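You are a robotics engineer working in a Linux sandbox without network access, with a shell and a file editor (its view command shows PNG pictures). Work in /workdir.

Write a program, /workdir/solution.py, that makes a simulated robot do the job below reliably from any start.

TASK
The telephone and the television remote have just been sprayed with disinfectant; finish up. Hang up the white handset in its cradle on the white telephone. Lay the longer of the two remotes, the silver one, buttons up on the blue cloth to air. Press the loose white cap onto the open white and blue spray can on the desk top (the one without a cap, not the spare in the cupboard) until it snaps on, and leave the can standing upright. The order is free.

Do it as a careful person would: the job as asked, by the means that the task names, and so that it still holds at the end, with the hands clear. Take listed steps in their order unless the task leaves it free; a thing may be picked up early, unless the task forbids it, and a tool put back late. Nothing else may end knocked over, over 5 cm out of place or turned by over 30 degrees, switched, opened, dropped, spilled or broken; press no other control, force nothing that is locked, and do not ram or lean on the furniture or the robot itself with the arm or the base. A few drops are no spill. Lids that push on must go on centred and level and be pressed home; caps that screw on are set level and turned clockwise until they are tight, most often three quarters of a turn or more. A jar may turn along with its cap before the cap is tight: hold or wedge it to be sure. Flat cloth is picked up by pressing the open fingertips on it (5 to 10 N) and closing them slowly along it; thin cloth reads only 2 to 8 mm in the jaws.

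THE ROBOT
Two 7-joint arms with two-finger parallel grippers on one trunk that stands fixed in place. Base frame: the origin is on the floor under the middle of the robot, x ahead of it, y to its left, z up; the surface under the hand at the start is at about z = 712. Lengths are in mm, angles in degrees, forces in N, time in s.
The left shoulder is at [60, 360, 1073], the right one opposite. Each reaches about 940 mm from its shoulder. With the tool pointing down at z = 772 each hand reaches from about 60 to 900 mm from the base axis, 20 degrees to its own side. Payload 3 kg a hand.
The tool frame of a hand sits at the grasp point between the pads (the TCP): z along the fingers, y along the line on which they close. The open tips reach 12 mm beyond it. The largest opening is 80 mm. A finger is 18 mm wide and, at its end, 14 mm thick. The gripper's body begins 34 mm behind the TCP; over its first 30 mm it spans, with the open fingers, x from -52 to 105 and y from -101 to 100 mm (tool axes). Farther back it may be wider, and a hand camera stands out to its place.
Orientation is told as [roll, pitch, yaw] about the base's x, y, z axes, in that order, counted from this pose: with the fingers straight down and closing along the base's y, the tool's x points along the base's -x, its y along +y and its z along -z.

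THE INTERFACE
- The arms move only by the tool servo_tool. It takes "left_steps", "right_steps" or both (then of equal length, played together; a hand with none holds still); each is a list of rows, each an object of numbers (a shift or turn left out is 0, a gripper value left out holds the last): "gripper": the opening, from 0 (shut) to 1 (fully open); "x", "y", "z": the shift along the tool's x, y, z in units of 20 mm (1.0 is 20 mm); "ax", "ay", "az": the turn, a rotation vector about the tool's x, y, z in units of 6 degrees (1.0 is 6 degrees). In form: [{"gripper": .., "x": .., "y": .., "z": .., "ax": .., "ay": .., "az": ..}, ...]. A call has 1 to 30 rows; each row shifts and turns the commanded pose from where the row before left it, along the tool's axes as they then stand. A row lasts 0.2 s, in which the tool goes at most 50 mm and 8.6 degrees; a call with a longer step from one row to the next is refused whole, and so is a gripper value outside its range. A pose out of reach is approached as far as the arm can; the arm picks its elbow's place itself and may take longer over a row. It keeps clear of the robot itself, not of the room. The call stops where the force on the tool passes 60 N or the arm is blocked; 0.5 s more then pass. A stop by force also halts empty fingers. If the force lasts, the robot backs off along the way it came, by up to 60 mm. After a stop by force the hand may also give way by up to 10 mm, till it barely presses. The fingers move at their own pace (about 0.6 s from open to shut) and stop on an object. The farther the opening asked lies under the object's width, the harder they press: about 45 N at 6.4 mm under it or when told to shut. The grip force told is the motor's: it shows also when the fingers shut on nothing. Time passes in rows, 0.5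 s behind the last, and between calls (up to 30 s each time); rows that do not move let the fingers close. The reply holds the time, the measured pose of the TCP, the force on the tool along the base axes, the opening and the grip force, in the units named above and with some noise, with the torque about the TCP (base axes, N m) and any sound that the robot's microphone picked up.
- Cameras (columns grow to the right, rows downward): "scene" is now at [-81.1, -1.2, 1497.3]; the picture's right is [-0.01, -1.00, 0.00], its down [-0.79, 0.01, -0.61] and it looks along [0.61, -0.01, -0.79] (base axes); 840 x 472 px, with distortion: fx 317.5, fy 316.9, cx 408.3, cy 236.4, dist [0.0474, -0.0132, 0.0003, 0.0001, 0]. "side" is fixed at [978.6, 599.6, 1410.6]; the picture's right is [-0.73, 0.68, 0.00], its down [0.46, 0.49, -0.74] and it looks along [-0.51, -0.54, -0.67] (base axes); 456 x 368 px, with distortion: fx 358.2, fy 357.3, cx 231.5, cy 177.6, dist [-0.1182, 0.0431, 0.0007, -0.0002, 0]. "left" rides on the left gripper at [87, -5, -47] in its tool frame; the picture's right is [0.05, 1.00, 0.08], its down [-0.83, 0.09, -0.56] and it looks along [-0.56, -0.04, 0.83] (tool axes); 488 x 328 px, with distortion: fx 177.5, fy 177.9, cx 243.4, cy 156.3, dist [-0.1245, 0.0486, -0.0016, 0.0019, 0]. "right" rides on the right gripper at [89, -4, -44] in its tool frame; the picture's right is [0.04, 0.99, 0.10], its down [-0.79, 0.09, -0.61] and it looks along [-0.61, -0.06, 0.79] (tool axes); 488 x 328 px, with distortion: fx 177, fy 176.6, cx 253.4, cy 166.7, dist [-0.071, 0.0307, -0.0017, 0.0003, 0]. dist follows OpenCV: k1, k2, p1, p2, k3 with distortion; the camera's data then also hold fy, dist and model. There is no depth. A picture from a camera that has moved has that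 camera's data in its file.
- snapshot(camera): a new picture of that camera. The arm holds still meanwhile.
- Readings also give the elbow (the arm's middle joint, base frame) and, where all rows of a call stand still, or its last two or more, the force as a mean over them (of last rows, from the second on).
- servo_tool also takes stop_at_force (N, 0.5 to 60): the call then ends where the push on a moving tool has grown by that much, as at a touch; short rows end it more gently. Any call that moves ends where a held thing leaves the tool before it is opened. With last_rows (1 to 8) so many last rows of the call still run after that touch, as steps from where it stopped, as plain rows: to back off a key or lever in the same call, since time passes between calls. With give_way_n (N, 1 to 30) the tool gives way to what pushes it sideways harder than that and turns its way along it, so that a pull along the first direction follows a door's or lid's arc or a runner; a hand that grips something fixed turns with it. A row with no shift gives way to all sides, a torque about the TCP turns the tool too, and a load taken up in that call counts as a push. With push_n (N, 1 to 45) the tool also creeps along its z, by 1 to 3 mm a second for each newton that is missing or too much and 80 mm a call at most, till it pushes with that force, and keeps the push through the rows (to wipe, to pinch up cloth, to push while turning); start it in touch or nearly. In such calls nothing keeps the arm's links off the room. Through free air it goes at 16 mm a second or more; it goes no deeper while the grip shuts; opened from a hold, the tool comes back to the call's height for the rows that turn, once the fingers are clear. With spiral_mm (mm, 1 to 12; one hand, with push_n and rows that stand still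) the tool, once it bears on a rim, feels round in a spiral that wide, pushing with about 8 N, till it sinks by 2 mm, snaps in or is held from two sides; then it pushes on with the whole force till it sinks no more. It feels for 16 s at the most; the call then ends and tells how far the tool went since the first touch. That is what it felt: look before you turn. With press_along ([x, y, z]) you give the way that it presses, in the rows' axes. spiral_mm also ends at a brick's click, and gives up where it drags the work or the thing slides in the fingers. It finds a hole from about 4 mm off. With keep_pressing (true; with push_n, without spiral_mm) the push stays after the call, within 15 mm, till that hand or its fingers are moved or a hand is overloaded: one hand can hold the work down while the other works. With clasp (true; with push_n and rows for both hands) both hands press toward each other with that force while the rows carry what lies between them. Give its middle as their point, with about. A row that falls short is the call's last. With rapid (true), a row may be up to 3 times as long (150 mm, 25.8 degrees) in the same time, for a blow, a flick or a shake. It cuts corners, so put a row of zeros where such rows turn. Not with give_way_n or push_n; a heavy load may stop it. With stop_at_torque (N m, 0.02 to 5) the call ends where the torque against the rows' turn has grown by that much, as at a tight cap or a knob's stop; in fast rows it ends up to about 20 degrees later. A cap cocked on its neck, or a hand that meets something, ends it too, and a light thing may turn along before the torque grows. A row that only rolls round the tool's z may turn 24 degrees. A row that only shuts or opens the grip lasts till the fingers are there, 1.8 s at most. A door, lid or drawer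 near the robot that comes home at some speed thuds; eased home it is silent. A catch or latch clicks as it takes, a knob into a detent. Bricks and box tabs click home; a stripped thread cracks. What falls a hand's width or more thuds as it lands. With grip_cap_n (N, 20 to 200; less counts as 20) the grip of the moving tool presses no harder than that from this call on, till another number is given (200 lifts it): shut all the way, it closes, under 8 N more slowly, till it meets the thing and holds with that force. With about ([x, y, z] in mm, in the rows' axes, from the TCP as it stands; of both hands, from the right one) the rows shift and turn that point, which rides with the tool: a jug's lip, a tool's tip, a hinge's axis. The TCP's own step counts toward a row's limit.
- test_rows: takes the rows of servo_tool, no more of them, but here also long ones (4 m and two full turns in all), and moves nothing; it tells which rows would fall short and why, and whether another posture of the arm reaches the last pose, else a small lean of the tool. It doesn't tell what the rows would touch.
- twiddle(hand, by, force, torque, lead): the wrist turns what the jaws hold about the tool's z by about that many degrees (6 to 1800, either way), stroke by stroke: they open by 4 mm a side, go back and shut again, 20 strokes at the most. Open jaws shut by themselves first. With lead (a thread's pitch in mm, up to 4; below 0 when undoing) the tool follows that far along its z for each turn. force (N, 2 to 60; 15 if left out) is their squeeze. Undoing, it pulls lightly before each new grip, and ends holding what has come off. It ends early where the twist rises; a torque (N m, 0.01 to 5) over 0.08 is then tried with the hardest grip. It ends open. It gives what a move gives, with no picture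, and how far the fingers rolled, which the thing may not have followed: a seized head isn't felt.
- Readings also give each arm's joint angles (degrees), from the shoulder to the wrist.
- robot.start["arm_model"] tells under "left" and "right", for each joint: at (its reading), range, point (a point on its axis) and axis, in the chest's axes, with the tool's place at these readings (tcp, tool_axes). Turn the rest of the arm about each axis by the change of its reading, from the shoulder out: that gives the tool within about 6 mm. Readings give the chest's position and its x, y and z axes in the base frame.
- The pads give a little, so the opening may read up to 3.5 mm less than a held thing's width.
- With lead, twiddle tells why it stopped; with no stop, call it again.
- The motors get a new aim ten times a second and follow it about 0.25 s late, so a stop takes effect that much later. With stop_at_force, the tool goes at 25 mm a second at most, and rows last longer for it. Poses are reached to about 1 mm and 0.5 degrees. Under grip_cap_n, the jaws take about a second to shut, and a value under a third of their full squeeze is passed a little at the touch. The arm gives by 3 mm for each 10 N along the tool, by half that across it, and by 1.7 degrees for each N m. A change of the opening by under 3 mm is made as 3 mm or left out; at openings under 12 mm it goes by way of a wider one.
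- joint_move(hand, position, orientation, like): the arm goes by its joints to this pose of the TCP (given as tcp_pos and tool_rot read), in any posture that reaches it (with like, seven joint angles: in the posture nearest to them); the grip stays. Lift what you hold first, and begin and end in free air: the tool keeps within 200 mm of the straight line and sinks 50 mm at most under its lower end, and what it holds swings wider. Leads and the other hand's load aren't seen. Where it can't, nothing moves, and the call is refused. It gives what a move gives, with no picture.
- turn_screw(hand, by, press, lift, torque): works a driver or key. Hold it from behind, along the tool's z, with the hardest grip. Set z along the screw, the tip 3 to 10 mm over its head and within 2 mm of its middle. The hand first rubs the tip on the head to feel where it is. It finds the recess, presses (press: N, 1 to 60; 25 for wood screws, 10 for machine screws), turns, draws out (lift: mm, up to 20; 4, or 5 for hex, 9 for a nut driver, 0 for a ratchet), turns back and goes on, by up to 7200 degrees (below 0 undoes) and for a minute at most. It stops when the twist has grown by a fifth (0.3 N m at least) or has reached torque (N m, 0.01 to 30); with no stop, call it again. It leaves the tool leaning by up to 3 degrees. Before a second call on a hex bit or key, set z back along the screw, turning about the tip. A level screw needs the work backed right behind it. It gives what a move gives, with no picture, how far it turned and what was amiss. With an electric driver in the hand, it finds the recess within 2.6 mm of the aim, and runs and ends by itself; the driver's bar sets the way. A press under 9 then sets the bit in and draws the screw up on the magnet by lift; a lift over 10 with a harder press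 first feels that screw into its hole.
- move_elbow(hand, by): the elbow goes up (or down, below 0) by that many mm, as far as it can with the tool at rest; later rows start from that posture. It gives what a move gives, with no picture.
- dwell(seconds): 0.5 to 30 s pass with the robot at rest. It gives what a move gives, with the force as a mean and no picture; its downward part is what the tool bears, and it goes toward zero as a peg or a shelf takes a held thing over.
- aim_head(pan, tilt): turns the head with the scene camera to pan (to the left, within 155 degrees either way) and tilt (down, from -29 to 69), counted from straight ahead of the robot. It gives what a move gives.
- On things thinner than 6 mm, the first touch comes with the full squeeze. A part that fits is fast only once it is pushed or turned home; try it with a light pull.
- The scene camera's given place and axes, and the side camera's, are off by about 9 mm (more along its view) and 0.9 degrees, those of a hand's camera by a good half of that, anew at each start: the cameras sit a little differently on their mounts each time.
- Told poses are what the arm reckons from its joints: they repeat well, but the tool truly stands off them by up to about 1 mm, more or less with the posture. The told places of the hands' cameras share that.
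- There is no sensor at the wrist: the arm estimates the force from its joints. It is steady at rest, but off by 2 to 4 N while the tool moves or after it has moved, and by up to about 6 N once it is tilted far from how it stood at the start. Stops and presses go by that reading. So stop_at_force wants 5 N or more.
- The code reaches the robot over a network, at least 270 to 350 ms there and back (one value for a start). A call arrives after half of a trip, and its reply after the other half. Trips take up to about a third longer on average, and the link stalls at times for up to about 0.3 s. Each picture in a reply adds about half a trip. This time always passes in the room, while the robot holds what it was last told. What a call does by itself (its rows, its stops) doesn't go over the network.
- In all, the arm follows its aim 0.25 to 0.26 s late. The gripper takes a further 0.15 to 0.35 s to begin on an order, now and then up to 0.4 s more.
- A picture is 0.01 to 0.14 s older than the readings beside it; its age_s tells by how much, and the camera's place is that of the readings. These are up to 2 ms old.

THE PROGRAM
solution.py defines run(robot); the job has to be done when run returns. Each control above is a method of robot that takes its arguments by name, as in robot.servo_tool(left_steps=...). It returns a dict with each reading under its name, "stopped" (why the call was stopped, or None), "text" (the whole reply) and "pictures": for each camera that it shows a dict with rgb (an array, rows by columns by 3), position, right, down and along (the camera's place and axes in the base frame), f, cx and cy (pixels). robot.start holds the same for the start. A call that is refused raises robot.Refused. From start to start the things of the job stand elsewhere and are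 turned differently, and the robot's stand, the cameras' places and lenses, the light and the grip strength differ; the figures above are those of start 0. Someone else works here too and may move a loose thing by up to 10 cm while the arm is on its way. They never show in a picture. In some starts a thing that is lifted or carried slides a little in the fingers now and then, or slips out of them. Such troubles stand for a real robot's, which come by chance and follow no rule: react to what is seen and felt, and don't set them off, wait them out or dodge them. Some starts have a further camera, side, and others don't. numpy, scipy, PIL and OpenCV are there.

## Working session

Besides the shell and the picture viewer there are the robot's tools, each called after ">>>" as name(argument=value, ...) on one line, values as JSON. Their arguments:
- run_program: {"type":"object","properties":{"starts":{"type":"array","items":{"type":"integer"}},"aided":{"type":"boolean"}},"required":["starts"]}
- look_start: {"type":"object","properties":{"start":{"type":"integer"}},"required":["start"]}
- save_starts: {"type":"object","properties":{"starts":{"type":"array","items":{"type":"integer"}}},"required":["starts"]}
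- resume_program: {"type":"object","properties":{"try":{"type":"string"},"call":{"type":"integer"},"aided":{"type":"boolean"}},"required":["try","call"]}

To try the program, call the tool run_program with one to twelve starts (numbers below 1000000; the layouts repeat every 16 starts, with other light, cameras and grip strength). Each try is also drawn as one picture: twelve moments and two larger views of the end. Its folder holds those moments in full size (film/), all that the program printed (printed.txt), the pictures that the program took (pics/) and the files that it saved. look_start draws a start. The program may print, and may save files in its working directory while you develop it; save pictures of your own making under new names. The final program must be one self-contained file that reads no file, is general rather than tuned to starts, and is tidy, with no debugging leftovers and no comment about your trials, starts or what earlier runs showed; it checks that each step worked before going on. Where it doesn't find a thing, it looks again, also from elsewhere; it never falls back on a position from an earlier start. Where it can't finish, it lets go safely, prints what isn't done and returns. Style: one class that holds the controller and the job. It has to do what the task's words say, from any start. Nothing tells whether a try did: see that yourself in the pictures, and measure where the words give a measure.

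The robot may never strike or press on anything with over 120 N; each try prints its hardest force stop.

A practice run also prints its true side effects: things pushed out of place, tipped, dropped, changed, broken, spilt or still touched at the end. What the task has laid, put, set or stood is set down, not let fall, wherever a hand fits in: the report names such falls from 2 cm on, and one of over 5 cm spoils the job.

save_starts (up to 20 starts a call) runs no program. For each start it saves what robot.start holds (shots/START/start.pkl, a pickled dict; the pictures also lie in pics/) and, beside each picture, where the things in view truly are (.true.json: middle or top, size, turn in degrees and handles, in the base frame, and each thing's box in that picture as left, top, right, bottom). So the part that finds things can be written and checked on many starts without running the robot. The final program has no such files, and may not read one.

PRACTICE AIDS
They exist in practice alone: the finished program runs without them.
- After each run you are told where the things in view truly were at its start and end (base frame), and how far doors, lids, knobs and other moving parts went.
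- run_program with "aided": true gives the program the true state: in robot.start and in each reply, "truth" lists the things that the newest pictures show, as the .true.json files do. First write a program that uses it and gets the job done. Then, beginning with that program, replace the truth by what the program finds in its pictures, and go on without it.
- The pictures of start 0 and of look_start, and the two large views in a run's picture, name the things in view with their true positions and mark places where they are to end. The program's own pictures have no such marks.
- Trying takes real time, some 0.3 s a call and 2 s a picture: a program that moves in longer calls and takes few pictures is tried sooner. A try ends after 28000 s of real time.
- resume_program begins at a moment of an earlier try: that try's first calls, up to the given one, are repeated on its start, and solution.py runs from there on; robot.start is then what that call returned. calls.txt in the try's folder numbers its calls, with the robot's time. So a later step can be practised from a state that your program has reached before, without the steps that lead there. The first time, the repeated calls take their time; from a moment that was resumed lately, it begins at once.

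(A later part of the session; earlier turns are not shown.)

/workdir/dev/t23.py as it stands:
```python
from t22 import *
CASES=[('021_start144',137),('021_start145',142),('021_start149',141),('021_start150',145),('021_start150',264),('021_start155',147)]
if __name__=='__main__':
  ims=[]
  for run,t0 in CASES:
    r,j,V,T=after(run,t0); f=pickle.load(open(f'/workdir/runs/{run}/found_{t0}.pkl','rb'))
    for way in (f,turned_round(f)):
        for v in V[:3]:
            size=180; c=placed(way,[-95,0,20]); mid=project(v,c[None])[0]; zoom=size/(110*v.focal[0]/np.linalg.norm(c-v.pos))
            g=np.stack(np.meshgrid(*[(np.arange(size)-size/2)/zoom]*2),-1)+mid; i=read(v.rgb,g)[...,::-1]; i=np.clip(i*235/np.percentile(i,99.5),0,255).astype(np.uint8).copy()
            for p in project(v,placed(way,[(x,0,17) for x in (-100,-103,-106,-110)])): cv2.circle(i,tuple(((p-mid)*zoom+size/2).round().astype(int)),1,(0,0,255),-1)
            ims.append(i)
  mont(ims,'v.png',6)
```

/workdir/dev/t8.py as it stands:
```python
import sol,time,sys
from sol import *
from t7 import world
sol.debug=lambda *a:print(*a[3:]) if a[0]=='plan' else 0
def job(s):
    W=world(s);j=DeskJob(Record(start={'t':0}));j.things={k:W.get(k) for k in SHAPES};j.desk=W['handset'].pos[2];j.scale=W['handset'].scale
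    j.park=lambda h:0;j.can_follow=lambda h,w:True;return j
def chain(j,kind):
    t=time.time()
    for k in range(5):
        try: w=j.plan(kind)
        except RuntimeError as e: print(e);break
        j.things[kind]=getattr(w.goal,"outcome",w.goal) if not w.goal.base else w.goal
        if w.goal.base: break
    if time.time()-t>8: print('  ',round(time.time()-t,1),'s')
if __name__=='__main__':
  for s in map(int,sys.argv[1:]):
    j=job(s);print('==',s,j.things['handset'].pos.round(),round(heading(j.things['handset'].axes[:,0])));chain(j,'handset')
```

```bash
cd /workdir && cat dev/h2.py | tail -60; cat runs/024_start145/debug.txt | cut -c1-260 | tail -90
```

```text
# harness: drops things (opens the fingers in mid-carry) to practise recovery
import sys; sys.path.insert(0,'/workdir/dev')
import importlib, sol; importlib.reload(sol)
from sol import *
KINDS=__KINDS__; DROPS=__DROPS__
class Dropper(DeskJob):
    def carry_over(self,goal,clearance,cord_pull):
        kind=self.load.held.kind
        if goal.base and self.left.get(kind,0)>0:
            self.left[kind]-=1; hand=self.load.hand; move=self.move; n=[0]; share=self.rng.uniform(0,0.9)
            def fake(h,g,step=45.0,touch=None):
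                n[0]+=1
                if n[0]==3:
                    move(h,between(h,self.pose(h),g,[share])[0],step); debug('DROP',self.now['t'],kind,self.pose(h).pos.round(),round(self.pose(h).pos[2]-self.desk))
                    self.move=move; load=self.give_up_load(); self.set_opening(h,load.opening); self.call('dwell',seconds=1.5)
                    self.things[kind]=changed(at_height(self.things[kind],self.desk),sure=False); self.fallen.add(kind); raise RuntimeError('dropped')
                return move(h,g,step,touch)
            self.move=fake
        try: super().carry_over(goal,clearance,cord_pull)
        finally: self.__dict__.pop('move',None)
def run(robot):
    j=Dropper(Recorder(robot)); j.left={k:DROPS for k in KINDS}; j.rng=np.random.default_rng(int(np.asarray(robot.start['pictures']['scene']['rgb']).sum()))
    j.get_bearings(False)
    for k in KINDS: print(k,j.keep_trying(partial(j.work_on,k),4+3*DROPS))
    j.withdraw()
TROUBLE 150.0 dropped
follow 185.5 handset [637.  149.2 689.2] [-0.   0.1 -0.1] -119.9 lean 0.3 0.02 422
find handset [([690.5, 105.6, 713.3], 88, 0.96, 0.78), ([712.9, 106.9, 690.2], 0, 0.53, 0.78), ([712.6, 106.8, 690.8], 1, 0.53, 0.78)]
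follow 212.2 phone [649.4 338.  689.1] [ 0.7 -0.3 -0.4] 3.9 lean 0.5 0.93 524
in place? 212.2 handset [  43.4 -275.4   -7.1] 88.2 set() None
plan handset True left tipped cost 67 at [  0. -10.  31.] 21 [-89.   1.   2.] [ 0.  0. 38.] to [741. 189. 706.] 0 52 None 632 669
in place? 219.9 handset [  43.4 -275.4   -7.1] 88.2 set() None
follow 231.4 handset [690.3 105.8 713.3] [-0.3  0.2  0. ] -89.6 lean 88.2 0.96 155
follow 239.1 handset [690.6 105.1 713.3] [ 0.4 -0.6  0. ] -89.4 lean 88.2 0.9 242
follow 244.2 handset [690.9 105.1 713.3] [ 0.3 -0.   0. ] -89.5 lean 88.2 0.88 316
take handset 19.0 21.1 52.2 [-0.2 -0.6 -0.1]
TROUBLE 254.3 the handset slipped out of the fingers
follow 290.9 handset [701.2 104.1 713.8] [10.  -1.1 24.5] -81.0 lean 88.2 0.96 419
follow 316.9 phone [649.3 337.9 689. ] [-0.1 -0.1 -0.1] 3.9 lean 0.6 0.92 521
in place? 316.9 handset [  54.2 -276.8   -6.5] 88.2 set() None
plan handset True left tipped cost 75 at [-22. -10.  31.] 21 [-81.   1.   2.] [ 0.  0. 38.] to [751. 188. 706.] 0 52 None 631 660
in place? 324.6 handset [  54.2 -276.8   -6.5] 88.2 set() None
follow 336.1 handset [701.2 104.  713.8] [-0.  -0.1  0. ] -81.1 lean 88.2 0.97 149
follow 343.7 handset [701.4 103.8 713.8] [ 0.2 -0.2  0. ] -80.9 lean 88.2 0.84 222
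follow 348.7 handset [701.5 103.3 713.8] [ 0.1 -0.5  0. ] -80.9 lean 88.2 0.89 269
take handset 19.0 21.1 52.3 [-0.1  0.8  0.1]
carry 369.6 150 [-2.1, -2.1, -5.4]
load 369.6 [-0.7  1.4  3. ] [ 0.1  2.2 -0.9] 0.71 0.68
load 376.4 [1.1 0.9 1.4] [-0.   2.  -0.7] 0.8 0.79
load 381.8 [-0.1  0.4  0.9] [-0.   0.5 -0.4] 0.82 0.82
touch 389.6 handset True [ 0.5 -0.5 -1.7] [-3.0, 0.0, -1.8]
put 391.1 handset [ 0.7 -0.8 -2.2] [-2.6, 0.9, 5.2]
follow 427.6 handset [753.2 186.4 693.6] [ 2.  -1.1  4.2] -7.0 lean 14.8 0.36 440
find handset [([749.1, 172.3, 714.2], 88, 0.96, 0.72), ([752.4, 194.2, 738.8], 179, 0.4, 0.72), ([752.5, 194.5, 689.4], 0, 0.3, 0.72)]
in place? 427.6 handset [ 102.1 -208.5   -6.2] 88.5 set() None
plan handset True left tipped cost 64 at [  0. -10.  31.] 21 [-188.   -1.   -2.] [-160.    0.  -38.] to [655. 157. 706.] 20 52 None 642 639
in place? 437.6 handset [ 102.1 -208.5   -6.2] 88.5 set() None
follow 453.2 handset [749.2 171.7 714.2] [ 0.1 -0.7  0. ] -7.7 lean 88.5 0.98 160
follow 460.9 handset [749.  171.7 714.2] [-0.2 -0.   0. ] -7.9 lean 88.5 0.78 252
follow 465.9 handset [748.9 171.5 714.2] [-0.2 -0.2  0. ] -7.8 lean 88.5 0.56 310
take handset 19.0 21.1 51.7 [-0.3 -0.2  0.1]
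carry 485.1 150 [-0.2, -2.0, -4.3]
load 485.1 [-0.1  0.8  1.5] [-0.   1.6  0.1] 0.71 0.7
load 492.0 [-0.2 -0.   0. ] [-0.   0.1  0.3] 0.83 0.83
load 497.4 [0.1 0.1 0.1] [ 0.  -0.1  0. ] 0.82 0.82
touch 505.4 handset True [-0.6  0.2 -1.7] [-0.6, 0.5, -2.8]
put 506.9 handset [ 2.  -0.9 -2.7] [-1.6, 0.5, 7.0]
follow 540.1 handset [650.7 161.9 693.6] [-4.1  5.1  4.3] 18.3 lean 17.8 0.39 439
find handset [([652.9, 148.4, 714.4], 89, 0.96, 0.75), ([651.6, 157.0, 696.1], 30, 0.4, 0.75), ([647.5, 170.6, 740.6], 178, 0.37, 0.75)]
in place? 540.1 handset [   5.9 -232.5   -6. ] 88.5 set() None
plan handset True left tipped cost 62 at [  0. -10.  31.] 21 [-163.   -2.   -1.] [-140.    0.  -38.] to [614. 136. 706.] 40 52 None 549 636
in place? 550.5 handset [   5.9 -232.5   -6. ] 88.5 set() None
follow 565.0 handset [653.2 148.2 714.4] [ 0.2 -0.2  0. ] 16.7 lean 88.5 0.98 161
follow 572.6 handset [653.4 147.7 714.4] [ 0.2 -0.6  0. ] 16.6 lean 88.5 0.95 255
follow 577.6 handset [653.2 147.3 714.4] [-0.2 -0.4  0. ] 16.7 lean 88.5 0.81 318
take handset 19.0 21.1 52.0 [ 0.3 -0.3  0.1]
carry 596.7 150 [0.1, 1.7, -4.0]
load 596.7 [-0.8  0.9  0.5] [0.  0.9 0.5] 0.71 0.71
load 603.8 [-0.1 -0.1 -0.1] [-0.  -0.3  0.1] 0.84 0.84
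load 609.2 [ 0.2  0.3 -0.4] [-0.  0.  0.] 0.84 0.83
touch 616.7 handset True [-0.1  0.  -1.5] [-1.7, -1.3, -1.1]
put 618.2 handset [ 1.  -0.7 -2.1] [-2.4, -0.1, 7.0]
follow 650.8 handset [607.1 146.2 689.5] [-6.5 10.5  0.2] 35.6 lean 7.0 0.31 427
find handset [([618.5, 131.2, 714.4], 88, 0.93, 0.73), ([605.6, 149.4, 689.7], 0, 0.29, 0.73), ([606.8, 150.3, 740.5], 177, 0.37, 0.73)]
in place? 650.8 handset [ -28.5 -249.7   -5.9] 88.1 set() None
plan handset True left tipped cost 63 at [  0. -10.  31.] 21 [-145.   -2.   -2.] [-160.    0.  -38.] to [674. 166. 706.] 20 52 None 517 652
in place? 661.0 handset [ -28.5 -249.7   -5.9] 88.1 set() None
follow 673.7 handset [618.7 130.7 714.4] [ 0.2 -0.5  0. ] 35.4 lean 88.1 0.99 158
follow 681.3 handset [618.5 130.2 714.4] [-0.2 -0.6  0. ] 35.3 lean 88.1 0.96 256
follow 686.3 handset [618.8 129.8 714.4] [ 0.4 -0.4  0. ] 35.4 lean 88.1 0.9 314
take handset 19.0 21.1 52.1 [ 0.3 -0.3  0.2]
carry 705.1 150 [-2.8, 1.4, -3.1]
load 705.1 [-0.   1.1  1.8] [-0.   4.7  0.2] 0.66 0.64
load 712.0 [ 0.2 -0.5  1.8] [0.  1.3 0.3] 0.75 0.73
load 717.5 [-0.3 -0.2  0.1] [0.  0.2 0.1] 0.82 0.82
touch 725.1 handset True [ 0.8 -0.1 -1.3] [-1.8, -2.1, -3.1]
put 726.6 handset [ 2.4 -1.4 -2.4] [-2.5, 0.5, 6.0]
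follow 759.8 handset [670.9 170.4 692.2] [-3.3  4.8  2.9] 18.6 lean 10.5 0.37 444
find handset [([674.3, 153.7, 713.9], 89, 0.96, 0.76), ([667.9, 174.9, 689.6], 0, 0.3, 0.76), ([672.7, 162.4, 695.6], 30, 0.38, 0.76)]
in place? 759.8 handset [  27.3 -227.1   -6.5] 88.7 set() None
plan handset True left tipped cost 67 at [  0. -10.  31.] 21 [17.  1.  1.] [20.  0. 38.] to [430. 438. 706.] 20 52 None 566 357
in place? 770.0 handset [  27.3 -227.1   -6.5] 88.7 set() None
follow 781.0 handset [674.2 153.4 713.8] [-0.1 -0.3  0. ] 16.8 lean 88.7 0.97 154
follow 788.8 handset [674.6 153.8 713.8] [0.4 0.3 0. ] 16.8 lean 88.7 0.94 242
follow 793.7 handset [674.7 153.6 713.8] [ 0.  -0.1  0. ] 17.0 lean 88.7 0.64 313
take handset 19.0 21.1 52.2 [ 0.7  0.2 -0.4]
carry 815.4 150 [-1.8, -0.9, -6.1]
load 815.4 [-1.3  0.4  6.5] [ 0.2 -6.8  0.1] 0.8 0.43
load 822.0 [ 0.2 -0.   1. ] [ 0.1  0.8 -0. ] 0.84 0.82
load 827.0 [-0.1 -0.1  0.2] [ 0.2  0.2 -0. ] 0.82 0.82
touch 834.0 handset True [0.7 0.6 0.1] [-1.5, -1.4, -2.3]
put 835.4 handset [ 0.8  0.8 -2. ] [-2.2, 1.4, 5.9]
follow 872.0 handset [432.2 438.3 689.8] [2.3 0.1 0.4] 20.3 lean 0.2 0.05 433
find handset [([448.7, 476.2, 730.4], 179, 0.96, 0.86), ([449.4, 475.9, 684.0], 2, 0.51, 0.86), ([449.0, 476.2, 688.2], 0, 0.45, 0.86)]
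in place? 872.0 handset [-198.3   95.3   10. ] 178.7 set() None
```

```bash
cd /workdir && sed -n 1,150p dev/p1.py
```

```text
"""Hang up the handset, lay the long remote on the cloth and snap the cap onto the spray can.

The robot surveys the desk with its head and both hand cameras, works out from these pictures how
the cameras truly sit, and finds each thing by fitting its outline. Lengths are in mm, angles in
degrees, forces in N; places are in the base frame unless said otherwise.
"""
from functools import partial
from itertools import product
from types import SimpleNamespace as Record

import cv2
import numpy as np
from scipy.ndimage import binary_opening, gaussian_filter1d, label, maximum_filter
from scipy.optimize import least_squares
from scipy.spatial.distance import cdist
from scipy.spatial.transform import Rotation

UP = np.array([0.0, 0.0, 1.0])
TOOL_DOWN = np.diag([-1.0, 1.0, -1.0])
SIDE = {"left": 1, "right": -1}
OTHER = {"left": "right", "right": "left"}
FULL_OPENING = 80.0
OFF_PICTURE = -99.0


# ---------------------------------------------------------------- geometry

def unit(vectors):
    return vectors / np.maximum(np.linalg.norm(vectors, axis=-1, keepdims=True), 1e-9)


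def wrap(angle, period=360.0):
    return (angle + period / 2) % period - period / 2


def turn(vector):
    """The rotation matrix of a rotation vector."""
    return cv2.Rodrigues(np.radians(np.asarray(vector, float)))[0]


def turn_of(matrix):
    return Rotation.from_matrix(matrix).as_rotvec(degrees=True)


def heading(vector):
    return float(np.degrees(np.arctan2(vector[1], vector[0])))


def changed(record, **fields):
    return Record(**{**vars(record), **fields})


def placed(thing, points):
    """Points of a thing's model, in the base frame."""
    return thing.pos + thing.scale * np.asarray(points, float) @ thing.axes.T


def raised(pose, height):
    return changed(pose, pos=pose.pos + UP * height)


def at_height(pose, z):
    return raised(pose, z - pose.pos[2])


def relative(frame, pose):
    """A pose as seen from another."""
    return changed(pose, pos=(pose.pos - frame.pos) @ frame.axes, axes=frame.axes.T @ pose.axes)


def carried(frame, pose):
    """A pose given relative to another, in the base frame."""
    return changed(pose, pos=frame.pos + frame.axes @ pose.pos, axes=frame.axes @ pose.axes)


def level_distance(a, b):
    return float(np.linalg.norm(a[:2] - b[:2]))


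def lean_of(thing):
    return float(np.degrees(np.arccos(np.clip(thing.axes[2, 2], -1, 1))))


def levelled(thing):
    """A thing set quite upright, if it is nearly so."""
    return changed(thing, axes=turn(UP * heading(thing.axes[:, 0]))) if lean_of(thing) < 4 else thing


def grid(middle, half, step, z):
    """A level grid of points, with x along its rows and y along its columns."""
    xs, ys = (np.arange(middle[i] - half[i], middle[i] + half[i] + 1e-6, step) for i in (0, 1))
    x, y = np.meshgrid(xs, ys, indexing="ij")
    return np.stack([x, y, np.full(x.shape, float(z))], -1)


def spacing_of(plane):
    return plane[1, 0, 0] - plane[0, 0, 0]


# ---------------------------------------------------------------- shapes
# A shape is a list of convex parts. Its origin is under its middle, its x along its length.
# The sizes are nominal: the scale of the workplace is measured.

def slab(half_x, half_y, corner, levels, at=(0, 0)):
    """A block with round corners; levels are (z, inset)."""
    angles = np.radians(np.add.outer(np.arange(4) * 90, np.linspace(0, 90, 9)).ravel())
    rim = np.c_[np.cos(angles), np.sin(angles)]
    centres = np.repeat([[1, 1], [-1, 1], [-1, -1], [1, -1]], 9, 0) * [half_x - corner, half_y - corner]
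    return np.vstack([np.c_[centres + rim * (corner - inset) + at, np.full(36, z)] for z, inset in levels])


def lathe(levels, at=(0, 0)):
    """A round body; levels are (z, radius)."""
    return slab(0, 0, 0, [(z, -radius) for z, radius in levels], at)


def bar(sections):
    """The pieces of a rounded bar; sections are (x, half width, lowest z, highest z)."""
    angles = np.radians(np.arange(0, 360, 15))
    y, z = (np.sign(c) * abs(c) ** 0.7 for c in (np.cos(angles), np.sin(angles)))
    rings = [np.c_[np.full(24, x), y * half, (low + high) / 2 + z * (high - low) / 2]
             for x, half, low, high in sections]
    return [np.vstack(pair) for pair in zip(rings, rings[1:])]


HALF_HANDSET = [(0, 19.6, 21.6, 43), (30, 19.5, 21, 43), (45, 21.7, 20.7, 43), (60, 24.6, 18, 43),
                (75, 25.9, 14, 42), (86, 23.4, 14.4, 39.5), (92, 19, 17.7, 35.5), (95.3, 11, 22, 27.6)]
CLOTH_SIDE, CLOTH_TOP = 145.0, np.array([0.0, 0.0, 4.5])
CRADLE = np.array([0.6, 44.0, 32.0])
CAP_SEAT = np.array([0.0, 0.0, 139.0])
CORD_SOCKET, CORD_PLUG = np.array([-105.0, -12.0, 0.0]), np.array([-105.0, 0.0, 0.0])
DOME = [lathe([(143, 23.5), (146, 23), (153, 15), (159, 16)]), lathe([(159, 8.5), (176, 7.6)])]
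SHAPES = {
    "handset": bar([(-x, *rest) for x, *rest in HALF_HANDSET[:0:-1]] + HALF_HANDSET)
    + [lathe([(0, 21.5), (5, 24), (22, 25.8)], (x, 0)) for x in (-66.6, 66.6)],
    "phone": [slab(102.2, 79, 26, [(5.4, 1), (27.5, 0), (32, 2.3)])]
    + [lathe([(32, 30), (40, 30)], CRADLE[:2] + (x, 0)) for x in (-68, 68)],
    "remote": [slab(101.2, 23, 18, [(2, 3), (8, 0), (18, 0), (22, 1.3)])],
    "cap": [lathe([(0, 27.8), (40, 27.1), (43, 26.4)])],
    "can": [lathe([(0, 31), (93, 31)]), lathe([(134, 30.5), (139, 29)]), *DOME],
    "dome": DOME,
    "green can": [lathe([(0, 31), (147, 31)])],
    "black can": [lathe([(0, 30), (168, 30)])],
    "cloth": [slab(CLOTH_SIDE / 2, CLOTH_SIDE / 2, 2, [(0, 0), (3, 0)])],
}
BOUNDS = {kind: np.array([np.vstack(parts).min(0), np.vstack(parts).max(0)]) for kind, parts in SHAPES.items()}
ROUND = ("cap", "can", "dome", "green can", "black can")
DARK_BANDS = {"can": [(-1, 14), (92, 125)]}
CAN_FRONT = {"can": [(25, 30), (50, 30), (80, 30), (103, 30), (122, 30), (146, 22), (167, 8)],
             "green can": [(z, 28) for z in (15, 50, 90, 120, 140)] + [(147, -22)],
```

```bash
cd /workdir && grep -v "^follow\|^load\|^in place" runs/024_start144/debug.txt | cut -c1-230 | tail -24; echo; grep -v "^follow\|^in place" runs/024_start147/debug.txt | cut -c1-230 | tail -75
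```

```text
take handset 37.4 37.9 29.7 [ 0.   0.  -0.1]
DROP 142.2 handset [586. 126. 863.] 150
TROUBLE 145.8 dropped
find handset [([562.5, 96.4, 734.7], 75, 0.96, 0.71), ([546.7, 102.6, 764.9], 168, 0.43, 0.71), ([555.6, 96.3, 720.7], 37, 0.39, 0.71)]
plan handset True left tipped cost 64 at [  0. -10.  32.] 21 [-110.   -2.  -15.] [-160.    0.  -38.] to [418. 381. 729.] 20 52 None 516 344
take handset 19.5 21.4 30.3 [0.1 0.1 0.1]
carry 259.5 195 [-0.2, -2.2, -3.5]
touch 279.5 handset True [-0.3 -0.1 -1.7] [0.4, 0.5, 1.2]
put 280.9 handset [ 0.  -0.2 -1.9] [-1.0, 1.3, 9.6]
find handset [([395.8, 456.6, 755.3], 179, 0.96, 0.84), ([395.6, 456.4, 712.0], 0, 0.66, 0.84), ([395.7, 459.4, 706.0], 7, 0.69, 0.84)]
plan handset True left set cost 203 at [66.  0.  4.] 49 [-64. -35.  -0.] [-70.  56.  -0.] to [453. 486. 738.] 20 90 None 357 470
take handset 48.8 48.8 30.1 [ 0.2 -0.1 -0.2]
carry 363.4 150 [0.2, 0.8, -1.9]
touch 381.6 handset True [ 0.8  0.5 -1.6] [-0.2, 0.5, 2.1]
put 383.0 handset [ 0.6  0.3 -1.9] [1.2, 1.6, 4.7]
find handset [([431.0, 547.1, 754.7], 179, 0.99, 0.93), ([432.2, 545.6, 703.4], 3, 0.73, 0.93), ([431.0, 546.9, 711.9], 0, 0.61, 0.93)]
plan handset True left set cost 205 at [66.  0.  4.] 49 [-55. -35.  -0.] [-70.  56.  -0.] to [488. 527. 738.] 20 90 None 419 503
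TROUBLE 449.6 the left hand met something on its way
plan handset True left set cost 224 at [66.  0.  4.] 49 [-55. -35.  -0.] [-70.  56.  -0.] to [488. 527. 738.] 20 90 None 419 503
TROUBLE 539.5 the left hand met something on its way
plan handset True left set cost 245 at [66.  0.  4.] 49 [-55. -35.  -0.] [-70.  56.  -0.] to [488. 527. 738.] 20 90 None 420 503
TROUBLE 632.4 the left hand met something on its way
plan handset True left set cost 265 at [66.  0.  4.] 49 [-55. -35.  -0.] [-70.  56.  -0.] to [489. 527. 738.] 20 90 None 420 503
TROUBLE 723.5 the left hand met something on its way

carry 148.5 225 [-0.1, 0.2, 0.4]
load 148.5 [-0.6 -0.1  2.5] [-0.   0.9 -0.1] 0.65 0.65
load 157.4 [-0.2  0.3 -1.3] [-0.  -1.2 -0.2] 0.82 0.8
load 161.9 [ 0.  -0.2  1.7] [-0.   1.5 -0.1] 0.77 0.77
touch 169.0 handset True [ 1.6  0.4 -3.3] [0.7, 0.3, 1.2]
put 170.4 handset [ 1.4  0.7 -3.3] [0.9, 0.4, 4.7]
find handset [([620.1, 10.2, 743.0], 97, 0.81, 0.65), ([619.7, -12.2, 716.1], 3, 0.39, 0.65), ([621.7, -13.6, 715.1], 0, 0.36, 0.65)]
plan handset True left tipped cost 75 at [22. 10. 32.] 22 [0. 0. 7.] [-20.   0. -38.] to [626.  26. 732.] -20 52 None 633 599
take handset 20.0 21.7 24.4 [-0.7  0.   0.4]
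carry 256.2 165 [-2.0, -1.0, -2.4]
load 256.2 [0.  0.7 1.7] [-0.   0.5  0.5] 0.68 0.67
load 263.7 [-0.3  0.1 -0.3] [ 0.  -0.1  0. ] 0.86 0.86
load 268.9 [-0.1  0.2 -0.5] [-0.1 -0.3 -0.1] 0.87 0.87
touch 277.0 handset True [ 0.7 -0.3 -2.9] [-1.4, -0.3, -0.9]
put 278.4 handset [ 0.6  0.1 -3. ] [-1.3, -1.2, 6.3]
find handset [([596.3, -45.5, 756.8], 179, 0.71, 0.72), ([594.8, -50.5, 710.3], 12, 0.49, 0.72), ([590.5, -64.1, 721.9], 56, 0.48, 0.72)]
plan handset True left set cost 217 at [67.  0.  4.] 50 [-106.  -35.   -1.] [-130.   56.   -0.] to [382. 338. 741.] -40 90 None 638 313
missed left 331.3 [-2.  -3.2  1.8] [ 0.1 -0.   0.3] [661. -64. 968.]
take handset 49.5 49.5 24.7 [-0.3  0.8 -0.5]
carry 370.7 225 [-0.7, 1.0, -0.8]
load 370.7 [1.3 0.5 0.1] [ 0.  -3.5  0.4] 0.66 0.61
load 380.8 [-1.2  0.6 -0.1] [-0.1  0.7 -0.7] 0.77 0.74
load 385.4 [ 0.1 -0.2  0.6] [ 0.   0.2 -0. ] 0.79 0.77
touch 391.5 handset True [ 0.8  0.1 10.6] [0.3, 0.9, 1.6]
put 392.9 handset [-0.6  0.2 10.6] [1.6, 1.8, 4.9]
load 399.7 [ 0.2  0.2 -0.2] [-0.2 -0.1 -0.1] 0.84 0.82
slip off 40 0 7.4
TROUBLE 399.7 the handset does not come down on the desk
carry 416.4 225 [-1.2, 0.6, -2.3]
load 416.4 [ 0.3 -0.3 -0.5] [-0.1 -0.2 -0.1] 0.42 0.41
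load 426.0 [-1.1 -0.1  0.6] [-0.   1.  -0.6] 0.37 0.34
load 430.8 [-3.  0. -1.] [ 0.   5.6 -0.4] 0.34 0.31
touch 438.0 handset True [ 1.  -0.9  0.5] [-2.2, -0.1, -0.2]
put 439.4 handset [ 0.6 -0.7  0.6] [-1.9, -0.3, 5.7]
plan handset True left set cost 237 at [67.  0.  4.] 50 [-105.  -35.   -1.] [-130.   56.   -0.] to [383. 336. 741.] -40 90 None 639 314
take handset 49.4 49.5 25.3 [-0.9  0.3  0.5]
carry 564.1 225 [1.0, -0.2, -0.9]
load 564.1 [-0.   1.  -1.2] [-0.2 -3.8 -1.7] 0.64 0.63
load 574.1 [-0.5  0.   0.4] [ 0.1  0.5 -0.1] 0.8 0.79
load 578.9 [ 0.2 -0.  -0.3] [ 0.2 -0.4  0.2] 0.87 0.84
touch 584.9 handset True [-0.1  0.1 10.7] [0.4, 1.7, 2.1]
put 586.4 handset [ 0.1 -0.1 10.1] [0.3, 2.2, 4.7]
TROUBLE 586.4 the handset does not come down on the desk
carry 601.7 225 [-0.1, -1.6, -2.2]
load 601.7 [ 0.2 -0.2 -0.5] [ 0.   2.4 -0.1] 0.44 0.42
load 611.4 [ 1.4  0.2 -0.6] [ 0.  -2.3  1. ] 0.45 0.45
load 616.1 [-3.6 -0.2 -1. ] [-0.  -3.3 -0.7] 0.29 0.26
touch 623.0 handset True [ 0.7 -0.3  1.2] [-1.1, 0.1, 0.9]
put 624.4 handset [ 0.9 -0.5  0.8] [-2.3, 0.9, 5.2]
plan handset True left set cost 258 at [67.  0.  4.] 50 [-104.  -35.   -1.] [-150.   56.   -0.] to [428. 339. 741.] -60 90 None 637 310
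take handset 49.4 49.5 24.8 [-0.   0.3  0.1]
carry 751.0 225 [-0.1, -0.8, -0.6]
load 751.0 [ 1.8  0.5 -0.1] [-0.  -4.4  0.5] 0.63 0.62
load 761.1 [0.7 0.  0.2] [-0.  -1.   0.3] 0.76 0.75
load 765.8 [ 0.4  0.1 -0.5] [ 0.  -0.2  0.1] 0.76 0.76
touch 772.9 handset True [-1.7 -0.2 -0.1] [0.7, 1.0, 1.8]
put 774.3 handset [-0.9 -0.2 -0.3] [-0.9, 2.0, 5.3]
plan handset True left tipped cost 57 at [  0. -10.  32.] 22 [-62.   0.  -0.] [-20.   0.  38.] to [474. 425. 732.] -20 52 None 332 330
take handset 19.8 21.7 25.1 [ 0.2 -0.6  0.6]
carry 853.7 150 [0.5, -0.1, -1.2]
load 853.7 [-1.2  0.1  6.1] [ 0.  -2.6 -0.1] 0.56 0.55
load 860.1 [-0.   0.1  0.1] [ 0.   0.1 -0.1] 0.61 0.58
load 864.9 [-0.1 -0.1 -0.1] [-0.  -0.3 -0.1] 0.62 0.6
touch 872.2 handset True [ 0.8  0.6 -3.2] [-0.7, 2.1, 2.4]
put 873.6 handset [ 0.1  0.1 -3.2] [1.2, 2.6, 4.7]
find handset [([465.8, 418.5, 733.5], 64, 0.86, 0.77), ([472.7, 435.8, 715.3], 0, 0.36, 0.77), ([469.9, 425.6, 761.1], 150, 0.44, 0.77)]
plan handset True left tipped cost 57 at [  0. -10.  32.] 22 [-23.   0.  26.] [ 0.  0. 38.] to [516. 451. 732.] 0 52 None 326 395
take handset 19.7 21.7 24.9 [-0.6 -0.  -0.9]
carry 954.4 150 [-0.7, 0.9, -0.5]
load 954.4 [0.3 0.3 2.9] [-0.   1.1 -0.5] 0.52 0.52
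load 960.8 [-0.  -0.1  0.1] [-0.   0.2 -0. ] 0.53 0.51
load 965.7 [ 0.1 -0.1 -0.1] [-0.  -0.1 -0. ] 0.58 0.58
touch 972.9 handset True [ 0.3 -0.4 -3.2] [0.0, 1.1, 1.6]
put 974.3 handset [ 0.6 -0.2 -3.1] [0.1, 1.2, 5.1]
find handset [([511.6, 445.1, 732.8], 63, 0.88, 0.74), ([512.5, 453.3, 761.3], 150, 0.46, 0.74), ([511.7, 463.8, 715.2], 0, 0.3, 0.74)]
```

```bash
cd /workdir/dev && cat ed.py && cat t28.py && sed -n 150,200p p1.py && sed -n 1,185p p2.py
```

```text
def ed(f,*pairs):
    s=open(f).read()
    for a,b in zip(pairs[::2],pairs[1::2]):
        assert s.count(a)==1,(f,s.count(a),a[:70])
        s=s.replace(a,b)
    open(f,'w').write(s)
def swap(f,start,end,new):
    s=open(f).read(); assert s.count(start)==1,(f,s.count(start),start); i=s.index(start); k=s.index(end,i)
    open(f,'w').write(s[:i]+new+s[k:])
from t23 import *
from t8 import chain
for run,t0,kind in [(*c,'handset') for c in CASES]+[('021_start147',0,'handset'),('021_start144',540,'remote'),('021_start149',691,'remote')]:
    j=stock(run)
    if t0:
        f=pickle.load(open(f'/workdir/runs/{run}/found_{t0}.pkl','rb')); j.things[kind]=turned_round(f) if t0 in (264,147) else f
    print('==',run,t0,kind,j.things[kind].pos,round(lean_of(j.things[kind]))); chain(j,kind)
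             "green can": [(z, 28) for z in (15, 50, 90, 120, 140)] + [(147, -22)],
             "black can": [(z, 22) for z in (12, 40, 70, 100, 130, 160)]}
ATTITUDES = {"cap": [np.eye(3)] + [turn(UP * yaw) @ turn([0, 90, 0]) for yaw in range(0, 180, 20)],
             "handset": [turn([roll, 0, 0]) for roll in (0, 90, -90, 180)],
             "remote": [turn([0, pitch, 0]) for pitch in (0, 8, -8)]}


def centre_of(thing):
    return placed(thing, BOUNDS[thing.kind].mean(0))


def resting(thing, axes, point):
    """A thing turned to these axes, resting on a level top with its centre over this point of it."""
    thing = changed(thing, pos=np.zeros(3), axes=axes)
    lowest = placed(thing, np.vstack(SHAPES[thing.kind]))[:, 2].min()
    return changed(thing, pos=point - [*centre_of(thing)[:2], lowest])


# ---------------------------------------------------------------- pictures

def make_view(camera, picture):
    axes = Rotation.from_matrix(np.column_stack([picture[k] for k in ("right", "down", "along")])).as_matrix()
    pos = np.array(picture["position"], float)
    rgb = cv2.GaussianBlur(np.asarray(picture["rgb"], np.float32), (0, 0), 0.6)
    return Record(camera=camera, rgb=rgb, grey=rgb.mean(2), told_pos=pos, told_axes=axes, pos=pos, axes=axes,
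                  focal=np.array([picture["f"], picture.get("fy", picture["f"])], float),
                  centre=np.array([picture["cx"], picture["cy"]], float),
                  dist=np.array(picture.get("dist", np.zeros(5)), float),
                  clear=np.ones(rgb.shape[:2], np.float32))


def remount(view, offset):
    """Correct a view's pose by a shift and a turn in the camera's own axes."""
    view.pos = view.told_pos + view.told_axes @ offset[:3]
    view.axes = view.told_axes @ turn(offset[3:])


def project(view, points):
    local = (points - view.pos) @ view.axes
    depth = np.maximum(local[..., 2], 1e-3)
    x, y = np.clip(local[..., 0] / depth, -3, 3), np.clip(local[..., 1] / depth, -3, 3)
    k1, k2, p1, p2, k3 = view.dist
    r = x * x + y * y
    gain = 1 + r * (k1 + r * (k2 + r * k3))
    pixels = np.stack([x * gain + 2 * p1 * x * y + p2 * (r + 2 * x * x),
                       y * gain + p1 * (r + 2 * y * y) + 2 * p2 * x * y], -1) * view.focal + view.centre
    pixels[(depth < 4) | (r > 5) | (1 + 3 * k1 * r + 5 * k2 * r * r < 0.1)] = OFF_PICTURE
    return pixels


def read(image, pixels):


def freedoms(shift=0.0, rise=0.0, tilt=0.0, yaw=0.0, growth=0.0):
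    moves = np.diag([shift, shift, rise, tilt, tilt, yaw, growth])
    return moves[moves.any(1)]


# ---------------------------------------------------------------- finding things

def colours(view, points):
    """Log colours of points in a view; NaN where it has no clear sight of them from above."""
    pixels = project(view, points)
    seen = (read(view.clear, pixels) > 0.99) & (unit(view.pos - points)[..., 2] > 0.3)
    return np.where(seen[..., None], np.log(read(view.rgb, pixels) + 12), np.nan)


def quantile(stack, share=0.5):
    """The value that this share of the stack lies under, along its first axis and leaving out NaN."""
    ordered = np.sort(stack, 0)
    rank = share * np.maximum(np.isfinite(ordered).sum(0, keepdims=True) - 1, 0)
    return sum(np.take_along_axis(ordered, k.astype(int), 0)[0] for k in (np.floor(rank), np.ceil(rank))) / 2


def light_map(views, plane, share=0.5):
    """How much lighter than the desk each point of a plane is; a small share leaves out gloss."""
    maps = [colours(view, plane).mean(2) for view in views]
    return quantile([m - np.nanpercentile(m, 25) if np.isfinite(m).any() else m for m in maps], share)


def blue_map(views, plane):
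    """How much bluer than white each point of a plane is."""
    image = quantile([colours(view, plane) for view in views])
    light, blue = image.mean(2), image[..., 2] - image[..., 0]
    return blue - np.median(blue[light >= np.nanpercentile(light, 98.5)]) if np.isfinite(light).any() else blue


def find_cloth(views, plane, scale):
    """The cloth: the largest blue patch, whose pieces may be parted by what lies on it."""
    step = spacing_of(plane)
    blue = blue_map(views, plane + CLOTH_TOP)
    mask = binary_opening(blue > 0.22, iterations=round(8 / step))
    labels, count = label(maximum_filter(mask, round(70 / step)))
    if not count:
        return None
    points = plane[mask & (labels == np.bincount(labels[mask], blue[mask]).argmax())]
    if not 0.3 < len(points) * (step / CLOTH_SIDE / scale) ** 2 < 2:
        return None
    middle, _, yaw = cv2.minAreaRect(points[:, :2].astype(np.float32))
    return Record(kind="cloth", pos=np.array([*middle, plane[0, 0, 2]]), axes=turn(UP * yaw), scale=scale, sure=True)


def footprint(kind, scale, yaw, step):
    """A template that answers to a light thing on a dark ground."""
    radius = scale * np.linalg.norm(np.vstack(SHAPES[kind])[:, :2], axis=1).max()
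    border = round((9 + 0.1 * radius) / step)
    half = int(radius / step) + border + 1
    inside = np.zeros((2 * half + 1,) * 2, np.float32)
    for part in SHAPES[kind]:
        corners = (part @ turn(UP * yaw).T)[:, 1::-1] * scale / step + half
        cv2.fillConvexPoly(inside, cv2.convexHull(np.round(corners * 16).astype(np.int32)), 1.0, shift=4)
    around = cv2.dilate(inside, cv2.getStructuringElement(cv2.MORPH_ELLIPSE, (2 * border + 1,) * 2)) - inside
    return inside / inside.sum() - around / around.sum()


def light_likeness(views, kind, desk, scale, yaws):
    """For each yaw and each point of the desk: how much it looks as if this light thing lay there."""
    light = light_map(views, desk + UP * 0.62 * scale * BOUNDS[kind][1, 2])
    light = np.clip(np.nan_to_num(light, nan=0.4), 0, None).astype(np.float32)
    return np.array([cv2.filter2D(light, -1, footprint(kind, scale, yaw, spacing_of(desk))) for yaw in yaws])


def can_likeness(views, kind, desk, scale):
    """For each point of the desk: how well the colours above it match those of this can."""
    cues = []
    for view in views:
        ground = colours(view, desk).reshape(-1, 3)
        if np.isnan(ground).all():
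            continue
        toward = unit((view.pos - desk) * [1, 1, 0])
        tones = np.array([colours(view, desk + scale * (UP * z + toward * radius)) for z, radius in CAN_FRONT[kind]])
        red, green, blue = np.moveaxis(tones - np.nanpercentile(ground, 35, axis=0), -1, 0)
        light = (red + green + blue) / 3
        if kind == "can":
            label, band, top = light[:3].mean(0), light[3:5].mean(0), light[5:].mean(0)
            cue = np.min([label, top, label - band + 0.1, 1.5 * (blue - red)[3:5].mean(0)], 0)
        elif kind == "green can":
            cue = 1.5 * np.sort(2 * green - red - blue - 0.15, 0)[:3].mean(0)
        else:
            cue = np.sort(np.minimum(3 * (green - red), 2 * (0.25 - light)), 0)[:3].mean(0)
        cues.append(np.clip(cue, 0, 0.5))
    likeness = np.nansum(cues, 0) / (np.isfinite(cues).sum(0) + 0.5) + np.zeros(desk.shape[:2])
    return cv2.GaussianBlur(likeness, (0, 0), 10 / spacing_of(desk))[None]


def candidates(views, kind, desk, scale, count=5):
    """The likeliest poses of a thing that stands on one of these points of the desk."""
    yaws = np.arange(0, 1 if kind in ROUND else 180, 7.5)
    scores = can_likeness(views, kind, desk, scale) if kind in CAN_FRONT else \
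        light_likeness(views, kind, desk, scale, yaws)
    best = scores.max(0)
    peaks = map(tuple, np.argwhere((best == maximum_filter(best, 13)) & (best > 0.08)))
    return [Record(kind=kind, pos=desk[at], axes=turn(UP * yaws[scores[:, at[0], at[1]].argmax()]), scale=scale,
                   likeness=best[at]) for at in sorted(peaks, key=lambda at: -best[at])[:count]]


def without(view, *things):
    """The view with these things marked as blocking it."""
    view = changed(view, clear=view.clear.copy())
    for thing in things:
        parts = SHAPES[thing.kind]
        for part in [np.vstack(parts)] if thing.kind in ROUND else parts:
            blank(view, placed(thing, part + 1.5 * unit(part - part.mean(0))))
    return view


def turned_round(thing):
    """A thing turned end for end."""
    turned = changed(thing, axes=thing.axes @ turn([0, 180, 0] if thing.kind == "cap" else UP * 180))
    return changed(turned, pos=turned.pos + centre_of(thing) - centre_of(turned))


def merit_of(fit):
    """How much to believe a fit; most things lie upright."""
    return (fit.support + 0.08 * (lean_of(fit) < 5)) * fit.likeness ** 0.3


def fit_tumbled(views, guesses):
    """The best fits of a thing that may lie any way up, and askew, at one of these places."""
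    moves = freedoms(shift=10, rise=6, tilt=10, yaw=8)
    fits = [fit_outline(views, resting(guess, guess.axes @ axes, guess.pos), moves, (12, 8, 5, 3))
            for guess in guesses for axes in ATTITUDES[guess.kind]]
    return [fit_outline(views, fit, moves, (8, 5, 5, 3, 2, 2)) for fit in sorted(fits, key=merit_of)[-4:]]


def lightness(views, thing, points):
    """The log brightness at points of a thing's model, as the darker views have it."""
    tones = np.array([colours(view, placed(thing, points)).mean(1) for view in views])
    seen = np.isfinite(tones).any(0)
    return np.nanpercentile(tones[:, seen], 30, axis=0).mean() if seen.any() else np.nan


def hollowness(view, cap):
    """How much a view speaks for the cap's open end being where the model has it: a light rim, an uneven inside."""
    eye = (view.pos - cap.pos) @ cap.axes
    rim = lathe([(0, 1.0)])
    tones = colours(view, placed(cap, rim * np.reshape([6, 12, 18, 20, 22, 24, 25, 26, 27], (-1, 1, 1)))).mean(2)
    if unit(eye)[2] > -0.25 or np.isnan(tones).any():
        return 0.0
    ridge = (tones[5:].max(0) - tones[2:5].mean(0))[rim @ unit(eye) < 0.1].mean()
    sharpness = view.focal[0] * eye[2] / (eye @ eye)
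    return 5 * sharpness ** 2 * float(np.clip(ridge + tones[:3].std() - 0.14, -0.15, 0.15))


def cord_likeness(views, handset):
    """How much it looks as if something thin and light came out of the handset's cord end."""
    fan = np.array(list(product([-1], np.linspace(-0.3, 0.3, 5), np.linspace(-0.4, 0.2, 5))))
    points = placed(handset, [-94, 0, 24] + fan * np.arange(4, 18, 2)[:, None, None])
    cues = []
    for view in views:
        size = 2 * round(11 * view.focal[0] / np.linalg.norm(points[0, 0] - view.pos)) + 1
        disc = cv2.getStructuringElement(cv2.MORPH_ELLIPSE, (size, size))
        thin, pixels = cv2.morphologyEx(np.log(view.grey + 12), cv2.MORPH_TOPHAT, disc), project(view, points)
        cues.append(np.where(read(without(view, handset).clear, pixels) > 0.99, read(thin, pixels), np.nan))
    return np.log(np.nan_to_num(quantile(cues, 0.4)).max(1).mean() + 0.05)


def right_way_round(views, thing):
    """Tell a thing's two ends apart: the handset's by its cord, the phone's by its display, the cap's by its hollow."""
    ways = (thing, turned_round(thing))
    if thing.kind == "handset":
        merits = [cord_likeness(views, way) for way in ways]
    elif thing.kind == "phone":
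        merits = [-lightness(views, way, [(x, y, 32) for x in (62, 74) for y in (-15, -28, -42, -55)]) for way in ways]
    elif thing.kind == "cap":
        merits = [sum(hollowness(view, way) for view in views) + 0.18 * way.axes[2, 2] for way in ways]
    else:
        merits = [1.0, 0.0]
    return changed(ways[int(merits[1] > merits[0])], sure=bool(abs(merits[0] - merits[1]) > 0.2))


def shows_buttons(views, remote):
    keys = [(x, y, 23) for x in (41, 59) for y in (-10.5, 10.5)]
    face = [(x, 0, 22) for x in (50, 68, 72, 90)]
    return any(lightness(views, way, face) - lightness(views, way, keys) > 0.15
               for way in (remote, turned_round(remote)))
```

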